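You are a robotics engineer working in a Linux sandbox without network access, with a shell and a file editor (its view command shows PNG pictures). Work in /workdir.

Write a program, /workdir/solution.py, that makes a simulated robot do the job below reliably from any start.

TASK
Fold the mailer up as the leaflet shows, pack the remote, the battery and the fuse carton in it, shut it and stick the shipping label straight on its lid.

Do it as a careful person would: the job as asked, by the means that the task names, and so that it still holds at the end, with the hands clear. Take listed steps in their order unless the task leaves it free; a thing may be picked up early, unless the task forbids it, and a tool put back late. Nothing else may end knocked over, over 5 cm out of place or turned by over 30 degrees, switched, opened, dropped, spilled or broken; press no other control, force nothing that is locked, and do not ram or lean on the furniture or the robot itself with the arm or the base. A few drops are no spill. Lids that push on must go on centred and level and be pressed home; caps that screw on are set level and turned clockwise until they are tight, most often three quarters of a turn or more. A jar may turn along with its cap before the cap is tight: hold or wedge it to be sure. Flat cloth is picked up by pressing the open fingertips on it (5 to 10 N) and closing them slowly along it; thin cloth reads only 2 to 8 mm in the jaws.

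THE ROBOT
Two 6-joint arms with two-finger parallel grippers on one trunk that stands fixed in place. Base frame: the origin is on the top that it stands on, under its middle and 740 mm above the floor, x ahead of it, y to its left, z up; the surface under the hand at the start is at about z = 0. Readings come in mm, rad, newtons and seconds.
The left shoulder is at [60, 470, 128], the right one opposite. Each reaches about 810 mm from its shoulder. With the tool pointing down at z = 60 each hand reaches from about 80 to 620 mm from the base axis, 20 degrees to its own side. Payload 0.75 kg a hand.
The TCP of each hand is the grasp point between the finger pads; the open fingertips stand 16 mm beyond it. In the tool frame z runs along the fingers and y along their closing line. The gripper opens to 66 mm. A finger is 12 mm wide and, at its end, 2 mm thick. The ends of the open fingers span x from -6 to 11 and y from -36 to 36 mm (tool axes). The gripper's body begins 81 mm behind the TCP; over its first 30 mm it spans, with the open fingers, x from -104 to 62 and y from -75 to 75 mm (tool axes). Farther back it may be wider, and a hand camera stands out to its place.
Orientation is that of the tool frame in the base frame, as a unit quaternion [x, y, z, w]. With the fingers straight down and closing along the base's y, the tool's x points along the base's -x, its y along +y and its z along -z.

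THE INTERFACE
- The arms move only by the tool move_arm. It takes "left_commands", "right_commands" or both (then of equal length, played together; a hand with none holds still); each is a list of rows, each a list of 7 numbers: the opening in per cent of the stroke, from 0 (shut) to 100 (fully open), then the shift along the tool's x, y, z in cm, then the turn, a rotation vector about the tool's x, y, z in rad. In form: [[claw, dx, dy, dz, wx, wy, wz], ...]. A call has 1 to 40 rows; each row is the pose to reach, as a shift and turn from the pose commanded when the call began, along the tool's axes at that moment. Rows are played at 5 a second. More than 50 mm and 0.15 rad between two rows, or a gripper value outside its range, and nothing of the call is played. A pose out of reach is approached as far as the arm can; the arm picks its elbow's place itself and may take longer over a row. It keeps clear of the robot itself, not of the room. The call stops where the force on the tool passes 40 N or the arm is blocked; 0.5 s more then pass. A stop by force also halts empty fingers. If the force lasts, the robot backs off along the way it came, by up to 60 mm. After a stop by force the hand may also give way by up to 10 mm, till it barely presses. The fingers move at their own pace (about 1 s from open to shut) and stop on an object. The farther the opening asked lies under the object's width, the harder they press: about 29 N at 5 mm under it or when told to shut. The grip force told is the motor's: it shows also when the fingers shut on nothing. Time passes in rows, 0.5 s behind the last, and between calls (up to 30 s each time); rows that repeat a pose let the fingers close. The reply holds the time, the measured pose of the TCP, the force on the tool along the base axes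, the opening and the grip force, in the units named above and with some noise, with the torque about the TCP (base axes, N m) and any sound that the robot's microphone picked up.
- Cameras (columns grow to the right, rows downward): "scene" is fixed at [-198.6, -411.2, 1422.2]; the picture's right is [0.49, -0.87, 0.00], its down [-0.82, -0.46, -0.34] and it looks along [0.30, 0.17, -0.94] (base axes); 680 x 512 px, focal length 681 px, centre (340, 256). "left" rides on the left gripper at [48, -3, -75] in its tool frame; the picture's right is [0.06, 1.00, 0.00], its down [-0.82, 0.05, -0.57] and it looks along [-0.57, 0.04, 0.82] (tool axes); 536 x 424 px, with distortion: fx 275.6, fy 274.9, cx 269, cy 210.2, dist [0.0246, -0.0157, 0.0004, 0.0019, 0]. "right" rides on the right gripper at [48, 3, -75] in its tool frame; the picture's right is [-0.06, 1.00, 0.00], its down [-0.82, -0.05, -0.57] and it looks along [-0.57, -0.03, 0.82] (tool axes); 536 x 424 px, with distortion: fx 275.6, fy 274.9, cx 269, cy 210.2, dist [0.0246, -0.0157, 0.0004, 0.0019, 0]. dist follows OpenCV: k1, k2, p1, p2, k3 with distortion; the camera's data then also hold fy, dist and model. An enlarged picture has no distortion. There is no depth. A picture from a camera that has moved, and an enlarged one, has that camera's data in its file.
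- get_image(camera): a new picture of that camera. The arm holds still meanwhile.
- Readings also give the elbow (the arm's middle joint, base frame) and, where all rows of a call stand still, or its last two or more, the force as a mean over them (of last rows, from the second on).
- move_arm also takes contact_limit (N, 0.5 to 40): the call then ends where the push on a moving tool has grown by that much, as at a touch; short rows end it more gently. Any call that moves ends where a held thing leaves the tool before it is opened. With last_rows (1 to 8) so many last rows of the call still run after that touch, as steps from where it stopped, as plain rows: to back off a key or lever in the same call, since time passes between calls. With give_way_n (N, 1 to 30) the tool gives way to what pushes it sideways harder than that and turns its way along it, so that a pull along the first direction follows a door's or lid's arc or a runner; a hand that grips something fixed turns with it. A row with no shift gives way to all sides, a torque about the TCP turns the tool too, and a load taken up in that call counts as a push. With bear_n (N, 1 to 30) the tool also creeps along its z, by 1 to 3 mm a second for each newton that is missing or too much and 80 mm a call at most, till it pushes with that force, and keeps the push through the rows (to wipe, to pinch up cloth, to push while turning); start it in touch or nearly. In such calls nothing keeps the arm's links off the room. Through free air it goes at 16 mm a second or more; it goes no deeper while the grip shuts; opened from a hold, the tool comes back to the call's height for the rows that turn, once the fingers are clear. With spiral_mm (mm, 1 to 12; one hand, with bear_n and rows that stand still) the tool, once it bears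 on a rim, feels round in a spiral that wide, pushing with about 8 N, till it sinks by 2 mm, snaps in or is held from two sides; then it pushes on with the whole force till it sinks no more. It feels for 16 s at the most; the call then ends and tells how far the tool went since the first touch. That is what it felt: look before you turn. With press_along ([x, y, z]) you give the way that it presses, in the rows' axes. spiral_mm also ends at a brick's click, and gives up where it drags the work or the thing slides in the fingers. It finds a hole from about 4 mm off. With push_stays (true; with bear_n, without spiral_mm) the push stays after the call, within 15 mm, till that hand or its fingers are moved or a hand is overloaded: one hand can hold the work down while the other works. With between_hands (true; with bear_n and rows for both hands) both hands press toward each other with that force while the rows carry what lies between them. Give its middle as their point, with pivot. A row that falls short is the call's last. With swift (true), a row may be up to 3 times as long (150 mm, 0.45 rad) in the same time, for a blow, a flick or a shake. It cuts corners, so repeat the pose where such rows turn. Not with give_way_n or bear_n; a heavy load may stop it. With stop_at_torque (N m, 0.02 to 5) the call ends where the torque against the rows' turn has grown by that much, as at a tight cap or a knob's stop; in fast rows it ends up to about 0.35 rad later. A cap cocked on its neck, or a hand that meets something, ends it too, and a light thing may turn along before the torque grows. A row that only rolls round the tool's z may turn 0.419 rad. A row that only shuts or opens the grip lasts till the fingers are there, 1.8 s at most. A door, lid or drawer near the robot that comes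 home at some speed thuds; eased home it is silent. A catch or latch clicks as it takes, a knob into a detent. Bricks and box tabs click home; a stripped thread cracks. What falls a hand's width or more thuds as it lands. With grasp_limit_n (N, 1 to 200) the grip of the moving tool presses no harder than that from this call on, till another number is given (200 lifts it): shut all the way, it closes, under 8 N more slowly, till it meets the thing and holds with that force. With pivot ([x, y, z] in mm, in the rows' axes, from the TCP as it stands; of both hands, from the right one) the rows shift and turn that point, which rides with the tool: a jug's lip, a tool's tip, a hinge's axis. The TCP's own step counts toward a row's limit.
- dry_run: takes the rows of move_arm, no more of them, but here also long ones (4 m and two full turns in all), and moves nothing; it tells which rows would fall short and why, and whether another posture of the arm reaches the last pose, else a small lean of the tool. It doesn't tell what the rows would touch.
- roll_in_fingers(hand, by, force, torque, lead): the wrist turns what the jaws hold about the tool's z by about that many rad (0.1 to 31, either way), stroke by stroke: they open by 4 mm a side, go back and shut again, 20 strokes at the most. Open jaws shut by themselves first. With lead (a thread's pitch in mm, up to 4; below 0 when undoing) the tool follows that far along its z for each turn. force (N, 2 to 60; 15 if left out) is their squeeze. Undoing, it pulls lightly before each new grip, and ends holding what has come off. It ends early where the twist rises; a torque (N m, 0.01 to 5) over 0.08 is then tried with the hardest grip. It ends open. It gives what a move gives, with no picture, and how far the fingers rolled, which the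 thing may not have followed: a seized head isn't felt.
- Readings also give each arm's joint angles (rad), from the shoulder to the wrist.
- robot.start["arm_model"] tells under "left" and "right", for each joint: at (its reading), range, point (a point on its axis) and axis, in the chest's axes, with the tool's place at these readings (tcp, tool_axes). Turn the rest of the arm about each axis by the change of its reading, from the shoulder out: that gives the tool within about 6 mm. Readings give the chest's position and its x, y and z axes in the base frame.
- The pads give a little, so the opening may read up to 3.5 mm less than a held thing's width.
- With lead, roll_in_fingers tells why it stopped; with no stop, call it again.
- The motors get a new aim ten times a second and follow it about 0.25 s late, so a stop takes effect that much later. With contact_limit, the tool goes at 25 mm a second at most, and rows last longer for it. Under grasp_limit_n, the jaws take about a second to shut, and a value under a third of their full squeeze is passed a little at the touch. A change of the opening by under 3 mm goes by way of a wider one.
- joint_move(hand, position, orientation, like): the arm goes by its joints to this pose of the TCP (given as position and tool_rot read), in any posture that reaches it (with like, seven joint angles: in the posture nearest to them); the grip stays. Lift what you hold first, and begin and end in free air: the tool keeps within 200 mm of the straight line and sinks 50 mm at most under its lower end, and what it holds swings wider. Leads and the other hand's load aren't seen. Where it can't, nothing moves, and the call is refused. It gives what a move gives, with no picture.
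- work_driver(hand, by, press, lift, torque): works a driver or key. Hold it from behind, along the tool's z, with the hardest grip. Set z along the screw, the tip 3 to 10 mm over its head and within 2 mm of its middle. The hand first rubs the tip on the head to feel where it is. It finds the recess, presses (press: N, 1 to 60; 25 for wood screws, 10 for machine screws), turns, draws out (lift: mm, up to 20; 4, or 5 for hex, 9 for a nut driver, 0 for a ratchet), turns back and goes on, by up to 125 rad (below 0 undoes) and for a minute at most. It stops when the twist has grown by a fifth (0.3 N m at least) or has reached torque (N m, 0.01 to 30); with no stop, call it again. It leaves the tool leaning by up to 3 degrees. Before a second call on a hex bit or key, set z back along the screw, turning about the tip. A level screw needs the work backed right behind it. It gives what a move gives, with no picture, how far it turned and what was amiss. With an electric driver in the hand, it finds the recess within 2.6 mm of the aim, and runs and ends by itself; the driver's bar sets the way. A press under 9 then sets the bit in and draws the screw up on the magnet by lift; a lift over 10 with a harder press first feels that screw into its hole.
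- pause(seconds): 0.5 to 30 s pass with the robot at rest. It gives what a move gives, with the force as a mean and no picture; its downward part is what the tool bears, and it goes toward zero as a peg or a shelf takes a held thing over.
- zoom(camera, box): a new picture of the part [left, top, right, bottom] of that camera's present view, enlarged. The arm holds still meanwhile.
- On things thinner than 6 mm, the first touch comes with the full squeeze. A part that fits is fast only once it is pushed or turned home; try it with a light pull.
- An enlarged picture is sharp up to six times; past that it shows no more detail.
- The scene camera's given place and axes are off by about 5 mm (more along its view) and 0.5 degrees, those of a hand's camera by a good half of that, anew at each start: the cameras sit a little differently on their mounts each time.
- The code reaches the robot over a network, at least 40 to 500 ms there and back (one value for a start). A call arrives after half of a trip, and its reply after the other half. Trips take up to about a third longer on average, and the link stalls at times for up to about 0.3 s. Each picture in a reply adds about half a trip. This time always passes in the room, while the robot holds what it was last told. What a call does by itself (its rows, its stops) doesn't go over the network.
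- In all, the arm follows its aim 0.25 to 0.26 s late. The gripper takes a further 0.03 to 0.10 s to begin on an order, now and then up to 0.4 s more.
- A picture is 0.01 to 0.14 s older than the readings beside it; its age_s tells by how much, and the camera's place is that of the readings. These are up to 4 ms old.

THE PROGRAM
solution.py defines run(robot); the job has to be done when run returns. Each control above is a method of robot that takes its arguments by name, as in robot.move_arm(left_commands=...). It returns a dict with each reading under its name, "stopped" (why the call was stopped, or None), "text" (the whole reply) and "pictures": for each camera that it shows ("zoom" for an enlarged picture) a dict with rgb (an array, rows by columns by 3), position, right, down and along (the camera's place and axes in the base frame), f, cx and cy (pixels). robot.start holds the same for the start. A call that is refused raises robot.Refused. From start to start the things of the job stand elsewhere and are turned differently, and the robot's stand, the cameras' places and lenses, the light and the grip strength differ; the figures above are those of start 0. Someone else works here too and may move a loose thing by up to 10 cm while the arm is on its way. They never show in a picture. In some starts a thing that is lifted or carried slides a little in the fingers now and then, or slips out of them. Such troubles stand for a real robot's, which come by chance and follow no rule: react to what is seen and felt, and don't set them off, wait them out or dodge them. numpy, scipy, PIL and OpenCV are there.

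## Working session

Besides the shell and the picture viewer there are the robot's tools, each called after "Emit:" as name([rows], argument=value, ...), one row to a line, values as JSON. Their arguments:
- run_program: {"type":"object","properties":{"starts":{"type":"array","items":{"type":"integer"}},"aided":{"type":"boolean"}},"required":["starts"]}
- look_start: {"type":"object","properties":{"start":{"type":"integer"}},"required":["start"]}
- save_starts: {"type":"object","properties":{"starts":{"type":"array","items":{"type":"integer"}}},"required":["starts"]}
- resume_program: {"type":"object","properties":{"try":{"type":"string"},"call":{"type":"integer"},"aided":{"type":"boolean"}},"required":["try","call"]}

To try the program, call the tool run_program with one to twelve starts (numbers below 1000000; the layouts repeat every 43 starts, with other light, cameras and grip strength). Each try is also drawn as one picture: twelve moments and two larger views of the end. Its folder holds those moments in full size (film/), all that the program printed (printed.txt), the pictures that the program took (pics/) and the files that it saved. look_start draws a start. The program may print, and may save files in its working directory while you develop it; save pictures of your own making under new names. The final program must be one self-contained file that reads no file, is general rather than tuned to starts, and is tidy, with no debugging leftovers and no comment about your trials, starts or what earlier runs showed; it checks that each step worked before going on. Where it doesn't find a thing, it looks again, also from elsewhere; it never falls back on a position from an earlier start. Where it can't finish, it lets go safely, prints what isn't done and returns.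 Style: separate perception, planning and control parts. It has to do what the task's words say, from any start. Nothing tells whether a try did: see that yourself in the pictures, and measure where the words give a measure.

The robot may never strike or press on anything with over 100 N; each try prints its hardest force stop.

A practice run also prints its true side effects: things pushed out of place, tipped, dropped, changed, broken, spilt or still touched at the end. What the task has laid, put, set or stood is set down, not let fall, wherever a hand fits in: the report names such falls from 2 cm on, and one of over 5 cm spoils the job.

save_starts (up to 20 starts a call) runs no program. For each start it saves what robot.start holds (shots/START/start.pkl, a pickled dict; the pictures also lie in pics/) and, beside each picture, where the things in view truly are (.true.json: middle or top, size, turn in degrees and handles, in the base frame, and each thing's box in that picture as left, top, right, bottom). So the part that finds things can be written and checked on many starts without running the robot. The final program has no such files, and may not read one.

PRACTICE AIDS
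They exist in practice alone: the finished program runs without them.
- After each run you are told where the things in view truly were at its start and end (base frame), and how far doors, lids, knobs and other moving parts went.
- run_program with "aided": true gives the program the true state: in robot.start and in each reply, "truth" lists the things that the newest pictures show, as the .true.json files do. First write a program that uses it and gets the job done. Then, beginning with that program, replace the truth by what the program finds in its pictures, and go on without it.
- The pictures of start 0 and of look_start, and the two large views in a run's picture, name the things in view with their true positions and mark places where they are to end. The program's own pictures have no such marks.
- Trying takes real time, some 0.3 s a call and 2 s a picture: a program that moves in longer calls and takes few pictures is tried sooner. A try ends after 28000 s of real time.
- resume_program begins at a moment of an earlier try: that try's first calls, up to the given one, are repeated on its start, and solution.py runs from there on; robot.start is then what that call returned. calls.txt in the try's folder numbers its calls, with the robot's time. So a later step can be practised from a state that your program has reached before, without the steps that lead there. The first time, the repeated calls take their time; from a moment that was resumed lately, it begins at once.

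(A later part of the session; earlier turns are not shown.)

```bash
cd /workdir && wc -l src/*
```

```text
   252 src/10_geometry.py
   334 src/20_perception.py
   212 src/25_mailer.py
   312 src/30_planning.py
   355 src/33_steps.py
   260 src/36_handling.py
   228 src/40_control.py
   410 src/50_job.py
  2363 total
```

```bash
cd /workdir && cat src/33_steps.py
```

```text
# ---- The folds. Card springs back by nearly half, so each crease is taken far past its final angle and held there.
OUTER, RIM, INNER, WING = ('outer', 1), ('rim', 1), ('inner', 1), ('wing', 1)
LATCHED = {OUTER: 90, RIM: 87, INNER: 93, ('front ear', 1): 90, ('back ear', 1): 90}
# The least angles at which a fold counts as made.
WALL_UP, WALL_STILL_UP, EAR_IN, SIDE_UP, WING_IN, TUCK_BENT, TUCK_IN = 68, 56, 70, 78, 82, 48, 76
# Slopes of the lid, from lying flat behind the box.
LID_BACK, LID_DOWN, LID_LEVEL, LID_SHUT = 80, 146, 170, 177
BACKWARD = (0, -1)


def touch(panel, point, angles, force=(0, 0, 0), **hand):
    """The way to a point of a panel, with a push; both are given as for the panel lying flat."""
    frame = panel_frame(panel, angles)
    return way(frame(point), push=frame.R @ force, **hand)


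def wall_grip(angle, u):
    return touch('front', (u, -109, CARD / 2), {'front': angle}, lean=(8, 0))


def raise_front(plan, angles):
    """Pins the floor, pries the front wall's edge off the table by friction, then gets under it and folds it over."""
    pin, edge = way((-45, 43, 2.5), (30, 32), -90), vec(45, -129.5, 0)
    pry = dict(lean=(0, -10), opening=STROKE, finger=BACKWARD)

    def under(angle, force=0, opening=STROKE, out=56):
        return touch('front', (45, -59 - out, 0), {'front': angle}, UP * force, lean=(0, -22), opening=opening, finger=BACKWARD)

    plan.go([way((45, -138, 100), **pry)], [way((110, 20, 110), (20, 22), -90), pin.but(45)], speed=FAST)
    plan.hold(pin, 27)
    if angles['front'] < 14:
        plan.go([way(edge + (0, -6, z), **pry) for z in (20, 10)], learn=0.4)
        plan.go([way(edge + (0, v, 0), push=(0, force, -5), **pry) for v, force in ((-6, 0), (0, 0), (1, 18))], brace=0.4, speed=30)
        plan.go([touch('front', edge + (0, 1, 0.2), {'front': a}, (0, 18, 4.5 * min(1, a / 12)), **pry)
                 for a in (1.4, 5, *np.linspace(10, 55, 6))], brace=0.4, speed=50)
        plan.go([touch('front', edge - (0, 14, 0), {'front': 55}, **pry)], brace=0.4, speed=80)
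    start, plan.pin = max(angles['front'] - 18, 6), pin.but(push=-22 * UP)
    plan.go([under(start - 2.5, out=79).but(up) for up in (50, 0)], brace=0.5)
    rising = [under(a, min(5.5, a / 10), np.interp(a, (60, 100), (66, 36))) for a in np.linspace(25, 140, 7) if a > start]
    plan.go([under(start), *rising, under(149, 6.5, 34)], brace=0.5, speed=80, wait=6)
    plan.go([under(a, 0, 40) for a in (128, 110, 93, 75)], brace=0.5)
    plan.expect({'front': 84})
    plan.done.add(('raised', 'front'))
    plan.leave([plan.worker.but(50)], [pin, pin.but(95), way((130, 20, 150), (20, 22), -90)])


def raise_back(plan, angles):
    """Breaks the back crease by lifting the floor at the front wall, then folds wall and lid over by a wing."""
    pin, side_pin = way((60, 100, 2.5), (30, 5), -90), way((222, 10, 2.5), (22, 0), 0, STROKE)
    hook = dict(lean=(22, 18), camera=-20, opening=STROKE, finger=(0.34, 0.94))

    def grip(lift, opening, out=48):
        hinge = Frame((0, 59, CARD / 2), rot_x(-lift * DEG))
        point = hinge(panel_frame('front', angles)((45, -59 - out, CARD / 2)) - hinge.p)
        return way(point, (8, angles['front'] - 90 + lift), 0, opening, push=UP * min(lift / 6, 2.3))

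    def under(angle, force=0):
        return touch(WING, (100, 215, 0), {'back': angle}, UP * force, **hook)

    if angles['back'] < 12:
        plan.go([grip(0, 40, 110), grip(0, 40)], [pin.but(110), pin.but(25)], speed=FAST)
        plan.hold(pin, 20)
        plan.go([grip(0, 0)])
        plan.go([grip(a, 0) for a in (10, 20, 32, 45)], speed=80, wait=1.5)
        plan.go([grip(30, 0), grip(20, 0).but()])
        plan.go(helper=[pin, pin.but(4), pin.but(40), side_pin.but(70)])
        plan.go([grip(10, 0).but(), grip(0, 0)], speed=60)
        plan.hold(side_pin, 25)
        plan.go([grip(0, 40)])
        plan.go([grip(0, 40, 100)])
    else:
        plan.go(helper=[side_pin.but(100)], speed=FAST)
        plan.hold(side_pin, 25)
        plan.go([way((200, 200, 130), **hook)])
    start = max(angles['back'] - 12, 8)
    plan.go([way((125, 215, 115), **hook), way((110, 246, 95), **hook), way((110, 246, 15), **hook)])
    plan.go([under(start)] + [under(a, min(2, a / 25)) for a in np.linspace(start + 17, 151, 10)], brace=0.5, speed=120, wait=6)
    plan.go([under(a) for a in (135, 115, 95, 75)], brace=0.5)
    plan.expect({'back': 82})
    plan.done.add(('raised', 'back'))
    plan.leave([way((195, 105, 190), **hook)], [side_pin, side_pin.but(30)])


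def fold_ears(plan, angles):
    """Pins the floor, with the hand keeping the lid back, and pushes this side's ears in with shut fingers."""
    pin, aside = way((40, 25, 2.5), (10, 10), 90), way((190, -20, 130), (22, -5), 60)
    over, low = way((45, -15, 100), (10, -5), 90), way((40, -8, 25), (10, 0), 90)
    between = way((185, -10, 110), (30, 0), 10)
    plan.go([between] * 3, [aside, over, low], speed=FAST)
    plan.hold(pin, 25)
    for wall, end, postures in (('back', 1, ((40, 30, 28), (0, -7, -8), (20, 37, 40))),
                                ('front', -1, ((0, 19, 27), (-25, -16, -2), (0, 50, 42)))):
        ear = wall + ' ear', 1

        def behind(angle, out=None, height=20 + 4 * end, force=0):
            point = (95 + (out or np.interp(angle, (0, 60), (50, 43))), end * (59 + height), -4)
            *lean, camera = (np.interp(angle, (0, 50, 90), some) for some in postures)
            slope = 64 if wall == 'back' else np.interp(angle, (0, 20, 90, 120), (angles[wall], 82, 80, 68))
            return touch(ear, point, {ear: angle, wall: slope}, UP * force, lean=lean, camera=camera)

        if angles[ear] < EAR_IN:
            start = min(angles[ear], 40) - 28
            plan.go([behind(start + 50, 80, 88), behind(start, 72, 88), behind(start, 58, 70), behind(start, 54)], learn=0.3)
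            plan.go([behind(a, force=2.3 * (a > 10)) for a in np.linspace(start + 28, 142, 9)], brace=0.5, speed=70, wait=3)
            plan.go([behind(a) for a in (125, 106, 86, 65)] + [behind(50, 65, 40), behind(40, 75, 88)], brace=0.5, speed=100)
            plan.expect({ear: 85, wall: min(angles[wall], 70)})
    plan.done.add(('ears', plan.hand))
    plan.leave([between] * 4, [pin, low, over, aside])


def under_side(outer, curl, u, force=0, v=0):
    return touch(INNER, (u, v, 0), {OUTER: outer, RIM: curl / 2, INNER: curl / 2}, UP * force,
                 lean=(22, -8 * min(1, outer / 45)), camera=90, opening=STROKE, finger=(1, 0))


def break_side(plan, angles):
    """The helper lifts the mailer by its front wall, so that the worker gets under the side and bends it up."""
    def grip(up, opening, force=0):
        return wall_grip(88, 26).but(up, opening, -UP * force)

    found = wall_grip(angles['front'], 26)
    plan.go([way((256, -25, z), (20, 0), 90, STROKE, (1, 0)) for z in (130, 70, 8)],
            [BESIDE, found.but(50, 40), found.but(0, 40)], speed=FAST)
    for helper, speed in ((grip(0, 25), 160), (grip(0, 0), 160), (grip(30, 0), 60)):
        plan.go(helper=[helper], speed=speed)
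    plan.go([under_side(4, 0, 238, v=-25)], speed=60)
    plan.go([under_side(a, 5, u, force, -25) for a, u, force in ((15, 234, 1), (30, 230, 1.5), (45, 228, 1.5), (60, 228, 1.5))],
            [grip(15, 0), grip(0, 0, 6), grip(0, 0, 7)], speed=70, wait=0.5)
    plan.go([under_side(40, 0, 228), under_side(16, 0, 234), under_side(14, 0, 262)], [grip(0, 0)])
    plan.go(helper=[grip(0, 30)])
    plan.expect({OUTER: 24, 'front': 84})
    plan.leave([plan.worker.but(60)], [grip(50, 30), BESIDE])


def pull_upright(plan, role, wall, start):
    """One hand pinches a wall's ear and draws it down, so that the wall stands square. Gives the ways to let go."""
    ear, end = (wall + ' ear', 1), 1 if wall == 'back' else -1

    def grip(angle, opening, turned=87):
        return touch(ear, (138, end * 89, CARD / 2), {wall: angle, ear: turned},
                     lean=(1, -15 + end * (83 - angle)), camera=90 + end * (90 - turned), opening=opening)

    plan.go(**{role: [grip(max(start, 80), 34, 82).but(62), grip(start, 34, 82)]})
    plan.go(**{role: [grip(start, 0, 82)]})
    plan.go(**{role: [grip((start + 90) / 2, 0), grip(90.5, 0).but(push=-3 * UP)]}, speed=40)
    return [grip(90, 12), grip(90, 26), grip(88, 26), grip(85, 26).but(62)]


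def astride(finger, u, z, lean, opening, inward=0, down=4):
    """A way with the fingers closing across a side wall, given by the outer tip (1), the inner (-1) or their middle."""
    return way((u, -2, z), (lean, -9), 88, opening, (finger, 0), (-inward, 0, -down))


OFF_SIDE = way((190, -20, 130), (15, -10), 80)


def raise_side(plan, angles):
    """Pins the floor, raises this side and bends its inner wall over the ears, to end astride the outer wall."""
    pin, outer, curl = way((50, -5, 2.5), (8, -5), 90), angles[OUTER], angles[RIM] + angles[INNER]
    if curl > 62:
        rise = [touch(OUTER, (163, -2, -7), {OUTER: a}, lean=np.interp(a, (40, 80), (34, 20)) * vec(1, 0), camera=88,
                      opening=STROKE, finger=(1, 0)) for a in np.linspace(outer - 5, 78, 4)]
        entry = [Way(rise[0].frame.shifted(by), STROKE) for by in ((45, 0, 95), (25, 0, 35), (0, 0, 0))]
    else:
        entry = [under_side(outer - 10, curl - 6, u) for u in (262, 234)]
        entry.insert(0, entry[0].but(max(130 - entry[0].frame.p[2], 0)))
        rise = [under_side(a, curl + 5, u, 1.4) for a, u in ((30, 229), (45, 224), (60, 220), (75, 218)) if a > outer]
        rise += [astride(1, *spot) for spot in ((98, 119, 22, 40, 2, 0), (79, 114, 22, 34, 3, 1), (63, 104, 22, 34, 3, 3),
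                                                (55, 89, 22, 30, 2), (54, 80, 22, 30, 1))[int(max(curl, 0) / 20):]]
        # The inner finger takes over from the outer one, near enough to the crease for that to reach round the wall.
        rise += [astride(1, 54, 80, 21, opening, 1) for opening in (20, 10, 2)] + [astride(-1, 51, 84, 10, 2, 1)]
        rise += [astride(-1, 51, 93, 6, opening, 1, 3) for opening in (2, 9, 18, 28, 38, 48, 58, 66)]
    plan.go([OFF_SIDE.but(opening=34)], [OFF_SIDE, pin.but(98)], speed=FAST)
    plan.hold(pin, 25)
    for wall in ('front', 'back'):
        if angles[wall] < 77 and curl <= 62:
            plan.go(pull_upright(plan, 'worker', wall, angles[wall]))
    plan.go(entry[:2], speed=FAST)
    plan.go(entry[2:] + rise, brace=0.5, speed=85)
    plan.go([astride(-1, 52, 80, 20, 66), astride(-1, 50, 78, 19, 56)], brace=0.5, speed=60, within=12)
    plan.go(helper=[pin, pin.but(6), way((70, -8, 90), (8, -8), 90)] + [OFF_SIDE] * int(angles['outer', -1] > SIDE_UP))


def latch_side(plan):
    """Pinches the double wall and rocks it, bearing down, till the tabs click in; then presses the rim home."""
    plan.go([astride(0, 95, 27, 4, 0)])
    plan.go([astride(0, 95, 27, 4, 0, down=force) for force in (14, 24)])
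    plan.go([astride(0, 95, 27, -12, 0, down=24)], turn=0.3, till_clicks=2)
    for z in (25, 23, 21):
        plan.go([astride(0, 95, z, lean, 0, down=24) for lean in (7, -12)], turn=0.4, till_clicks=2)
    plan.go([astride(0, 95, 25, -5, 18, down=0)])
    plan.go([astride(0, 95, z, 2, 30, down=0) for z in (25, 92)])
    rim = way((93, -18, 74), (11, -6))
    plan.go([rim.but(14)], learn=0.3)
    plan.go([rim.but(1), rim.but(push=-UP * 15), rim.but(push=-UP * 27)], speed=40, wait=0.4)
    plan.go([rim.but(1), rim.but(30)])


def roll_side(plan, angles):
    """Rolls this side over the ears and latches it. The ears fit under the rim only while their walls stand square."""
    way_out = []
    if angles[OUTER] > SIDE_UP:
        plan.go([OFF_SIDE.but(opening=44)] + [astride(0, 88, z, 4, 44, down=0) for z in (100, 27)], learn=0.3)
    else:
        raise_side(plan, angles)
        if angles['outer', -1] <= SIDE_UP:
            steadier, weaker = ('front', 'back') if angles['front'] > angles['back'] - 3 else ('back', 'front')
            plan.go(helper=pull_upright(plan, 'helper', steadier, np.clip(angles[steadier], 78, 85)))
            way_out = pull_upright(plan, 'helper', weaker, 78) + [OFF_SIDE]
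        plan.go([astride(-1, *spot) for spot in ((50, 70, 18, 52), (52, 62, 13, 48), (54, 54, 8, 45), (57, 46, 4, 42), (59, 36, 2, 40))], speed=50)
    plan.go([astride(-1, *spot) for spot in ((65, 29, 2, 34), (73, 26, 2, 26), (81, 26, 3, 18), (88, 27, 4, 12))], speed=50)
    latch_side(plan)
    plan.expect({**LATCHED, 'front': 86, 'back': 85})
    plan.done.add(('latched', plan.hand))
    plan.leave(helper=way_out)


def hold_box(plan, worker, force=26):
    """The helper pins the box, by the floor or once packed by a rim, while the worker comes near. Gives its way back."""
    if 'packed' in plan.done:
        pin = way((93, -10, 73), (47, 9), -90, push=(-4, 0, 0))
        near = [way((200, -20, 140), (25, 8), -90), way((125, -10, 97), (47, 9), -90)]
    else:
        pin = way((5, -13, 2.5), (2, -8), 90)
        near = [way((190, -65, 130), (15, -8), 90), way((15, -65, 100), (2, -8), 90), pin.but(92)]
    plan.go(worker, near, speed=FAST)
    plan.hold(pin, force)
    return [pin.but(), pin.but(15), *near[::-1]]


def fold_wing(plan, angles):
    """Pushes this side's wing in with one finger and pinches it against the lid."""
    def behind(angle, opening=STROKE, out=47, force=0):
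        give = np.interp(angle, (60, 115), (1, 0)) * (force > 0)  # back wall and lid bend forward under the push
        bent = {'back': angles['back'] + (91 - angles['back']) * give, 'lid': angles['lid'] + 12 * give, WING: angle}
        return touch(WING, (87.2 + out, np.interp(angle, (60, 115), (184, 194)), 0), bent, UP * force,
                     lean=(55, 8), opening=opening, finger=BACKWARD)

    start, between = angles[WING], way((220, 10, 150), (25, 8), 0, STROKE)
    way_back = hold_box(plan, [between, behind(min(start + 30, 45), out=110)])
    plan.go([behind(start - 25, out=90), behind(start - 25, out=54)], learn=0.3)
    plan.go([behind(a, force=3.5 * (a > start)) for a in np.linspace(start, 115, 7)], brace=0.5, speed=70)
    plan.go([behind(a, 48 * np.sin(a * DEG) + 5 + (160 - a) * 0.3) for a in np.linspace(125, 160, 5)], speed=50, wait=1.5)
    plan.go([behind(140, 50), behind(120), behind(100), behind(80), behind(60, out=70), behind(40, out=110)], brace=0.5, speed=110)
    plan.expect({WING: 91})
    plan.leave([between], way_back)


def lean_lid(plan, angles):
    """Bends the lid back, so that its wings leave the way into the box free."""
    def on_flap(slope, force=0, u=55):
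        return touch('tuck', (u, 268, CARD + 1), {'back': 84, 'lid': slope - 84}, -UP * force, lean=(20, -14))

    start = angles['back'] + angles['lid']
    way_back = hold_box(plan, [on_flap(start + 10, u=u).but(up) for u, up in ((150, 25), (150, 25), (55, 8))])
    plan.go([on_flap(slope, 2) for slope in np.linspace(start, 40, 5)], brace=0.5, speed=100, wait=1)
    plan.go([on_flap(slope) for slope in (55, 70, 86)], brace=0.5)
    plan.expect({'back': 86, 'lid': -16})
    plan.leave([on_flap(86, u=150).but(25)], way_back)


def on_tuck(rise, tuck, out, lean, force=0, back=90, u=-45):
    """The way to the tuck flap's outer face, for the lid standing `rise` degrees above level."""
    return touch('tuck', (u, 244.5 + out, -1), {'back': back, 'lid': 180 - back - rise, 'tuck': tuck}, UP * force, lean=lean)


def crease_lid(plan, angles):
    """Lays the lid down and bends the tuck flap over the front wall and then on by its edge."""
    def on_edge(rise, tuck, lean, ahead=0):
        edge = panel_frame('tuck', {'back': 90, 'lid': 90 - rise, 'tuck': tuck})((-45, 309.3, 0))
        return way(edge - (0, 22 * np.tan((27 + lean) * DEG) + 1.5 + ahead, 22), (32, lean), push=vec(0, 3.5, -1) * (not ahead))

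    start, bent = 180 - angles['back'] - angles['lid'], angles['tuck']
    behind = [on_tuck(start + 9, bent, 50, (38, 12), 0, angles['back'], u) for u in (140, 15)]
    way_back = hold_box(plan, [way((220, 80, 220), (25, 10)), *behind])
    plan.go([on_tuck(rise, bent, np.interp(rise, (0, 90), (42, 50)), (32 + rise / 15, rise / 4 - 10), 2, u=min(rise * 0.66 - 45, 15))
             for rise in (110, 100, 90, 80, 70, 60, 48, 36, 24, 12, 2) if rise < start + 5], brace=1, speed=80)
    plan.go([on_tuck(rise, max(tuck, bent), 48, (32, -12), 6) for rise, tuck in ((2, 20), (3, 40), (5, 60))], brace=1, speed=50, wait=1.5)
    plan.go([on_tuck(rise, tuck, 48, (32, -5)) for rise, tuck in ((4, 35), (15, 25), (30, 22), (42, 20))], brace=1, speed=120)
    plan.go([on_edge(50, 20, 0, 25), on_edge(34, 28, 8, 20)], brace=1, speed=120)
    plan.go([on_edge(*stage) for stage in ((34, 34, 8), (38, 55, 5), (44, 75, 0), (50, 95, -5), (56, 114, -8))], brace=1, speed=45, wait=1.5)
    plan.go([on_edge(52, 90, -8, 1), on_edge(47, 66, -8, 1), on_edge(47, 60, -10, 20)], brace=1, speed=100)
    plan.expect({'lid': 45, 'tuck': 61})
    plan.leave([way((130, -115, 160), (25, -8))], way_back)


def tuck_in(plan, angles):
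    """Folds the tuck flap under and lowers the lid till the flap is behind the front wall."""
    start, bent = 180 - angles['back'] - angles['lid'], angles['tuck']
    if start > 47:
        way_back = hold_box(plan, [on_tuck(start + 14, 0, 0, (32, 0), 0, angles['back'], u) for u in (120, -55)], 30)
        plan.go([on_tuck(rise, 0, -10, (32, 0), force, 85, -55) for rise, force in ((start, 0), (42, 2), (30, 2), (50, 0))],
                brace=0.7, speed=80)
        start = 44
        plan.go([on_tuck(start, bent - 25, 49, (32, -10), 0, 85, -62)])
    else:
        way_back = hold_box(plan, [on_tuck(start, bent - 25, 49, (32, -10), 0, angles['back'], u) for u in (120, -62)], 30)
    # Only friction draws the lid down, so the flap is kept slanted; it is pushed close to the pin, or the box would turn.
    plan.go([on_tuck(rise, tuck, 49, (30, np.interp(tuck - rise, (30, 85), (-10, -24))), max(tuck - bent, 0) / 10, 84, -62)
             for rise, tuck in ((start, bent), (46, 85), (43, 103), (39, 111), (31, 107), (22, 101))], brace=0.7, speed=45)
    plan.go([on_tuck(23, 85, 42, (32, -22), 0, 88, -62), way((-30, -95, 110), (20, -15))], brace=0.7)
    plan.expect({'lid': 80, 'tuck': 95})
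    plan.leave([way((120, -95, 170), (15, -10))], way_back)


def press_lid(plan, angles):
    """Pushes the lid home."""
    def on_lid(rise, force=0):
        return touch('lid', (0, 229.5, -1), {'back': 86, 'lid': 94 - rise}, UP * force, lean=(15, 0))

    start = 180 - angles['back'] - angles['lid']
    way_back = hold_box(plan, [on_lid(start + 12).but(20), on_lid(start + 8)], 20)
    plan.go([on_lid(rise) for rise in np.linspace(start, 3, 3)], speed=60)
    plan.go([on_lid(-1, 10)], wait=2)
    plan.expect({'lid': 181 - angles['back'], 'tuck': 84})
    plan.leave([on_lid(0), on_lid(0).but(50)], way_back)


def next_step(mailer):
    """The leaflet's first step that is still to do and the hands that may do it; None when it is time to pack or to label."""
    angles = mailer.angles
    open_sides = [hand for hand in HANDS if ('latched', hand) not in mailer.done]
    for wall, step in (('front', raise_front), ('back', raise_back)):
        ears_out = max(angles[wall + ' ear', s] for s in (1, -1)) < 30
        if len(open_sides) == 2 and ears_out and (angles[wall] < WALL_UP or ('raised', wall) not in mailer.done):
            return step, HANDS
    for hand in open_sides:
        least = EAR_IN - 12 * (('ears', hand) in mailer.done)
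        if min(angles[ear, SIDE[hand]] for ear in ('front ear', 'back ear')) < least and angles['outer', SIDE[hand]] < 14:
            return fold_ears, [hand]
    if open_sides:
        raised = [hand for hand in open_sides if angles['outer', SIDE[hand]] >= 14]
        return (roll_side, raised) if raised else (break_side, open_sides)
    for hand in HANDS:
        if angles['wing', SIDE[hand]] < WING_IN and angles['lid'] < 30:
            return fold_wing, [hand]
    slope = angles['back'] + angles['lid']
    if 'packed' not in mailer.done:
        return (lean_lid, HANDS) if slope > LID_BACK else (None, ())
    # A lid that stays level hides its flap, and would spring up if that were not in.
    if slope < LID_DOWN or (slope < LID_LEVEL and angles['tuck'] < TUCK_IN):
        return (tuck_in if angles['tuck'] > TUCK_BENT else crease_lid), HANDS
    if slope < LID_SHUT:
        return press_lid, HANDS
    return (press_label, HANDS) if 'label laid' in mailer.done and 'label pressed' not in mailer.done else (None, ())


def next_plans(mailer):
    step, hands = next_step(mailer)
    plans = [Plan(hand, mailer.done) for hand in hands]
    for plan in plans:
        step(plan, as_seen_by(plan.hand, mailer.angles))
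    return plans
```

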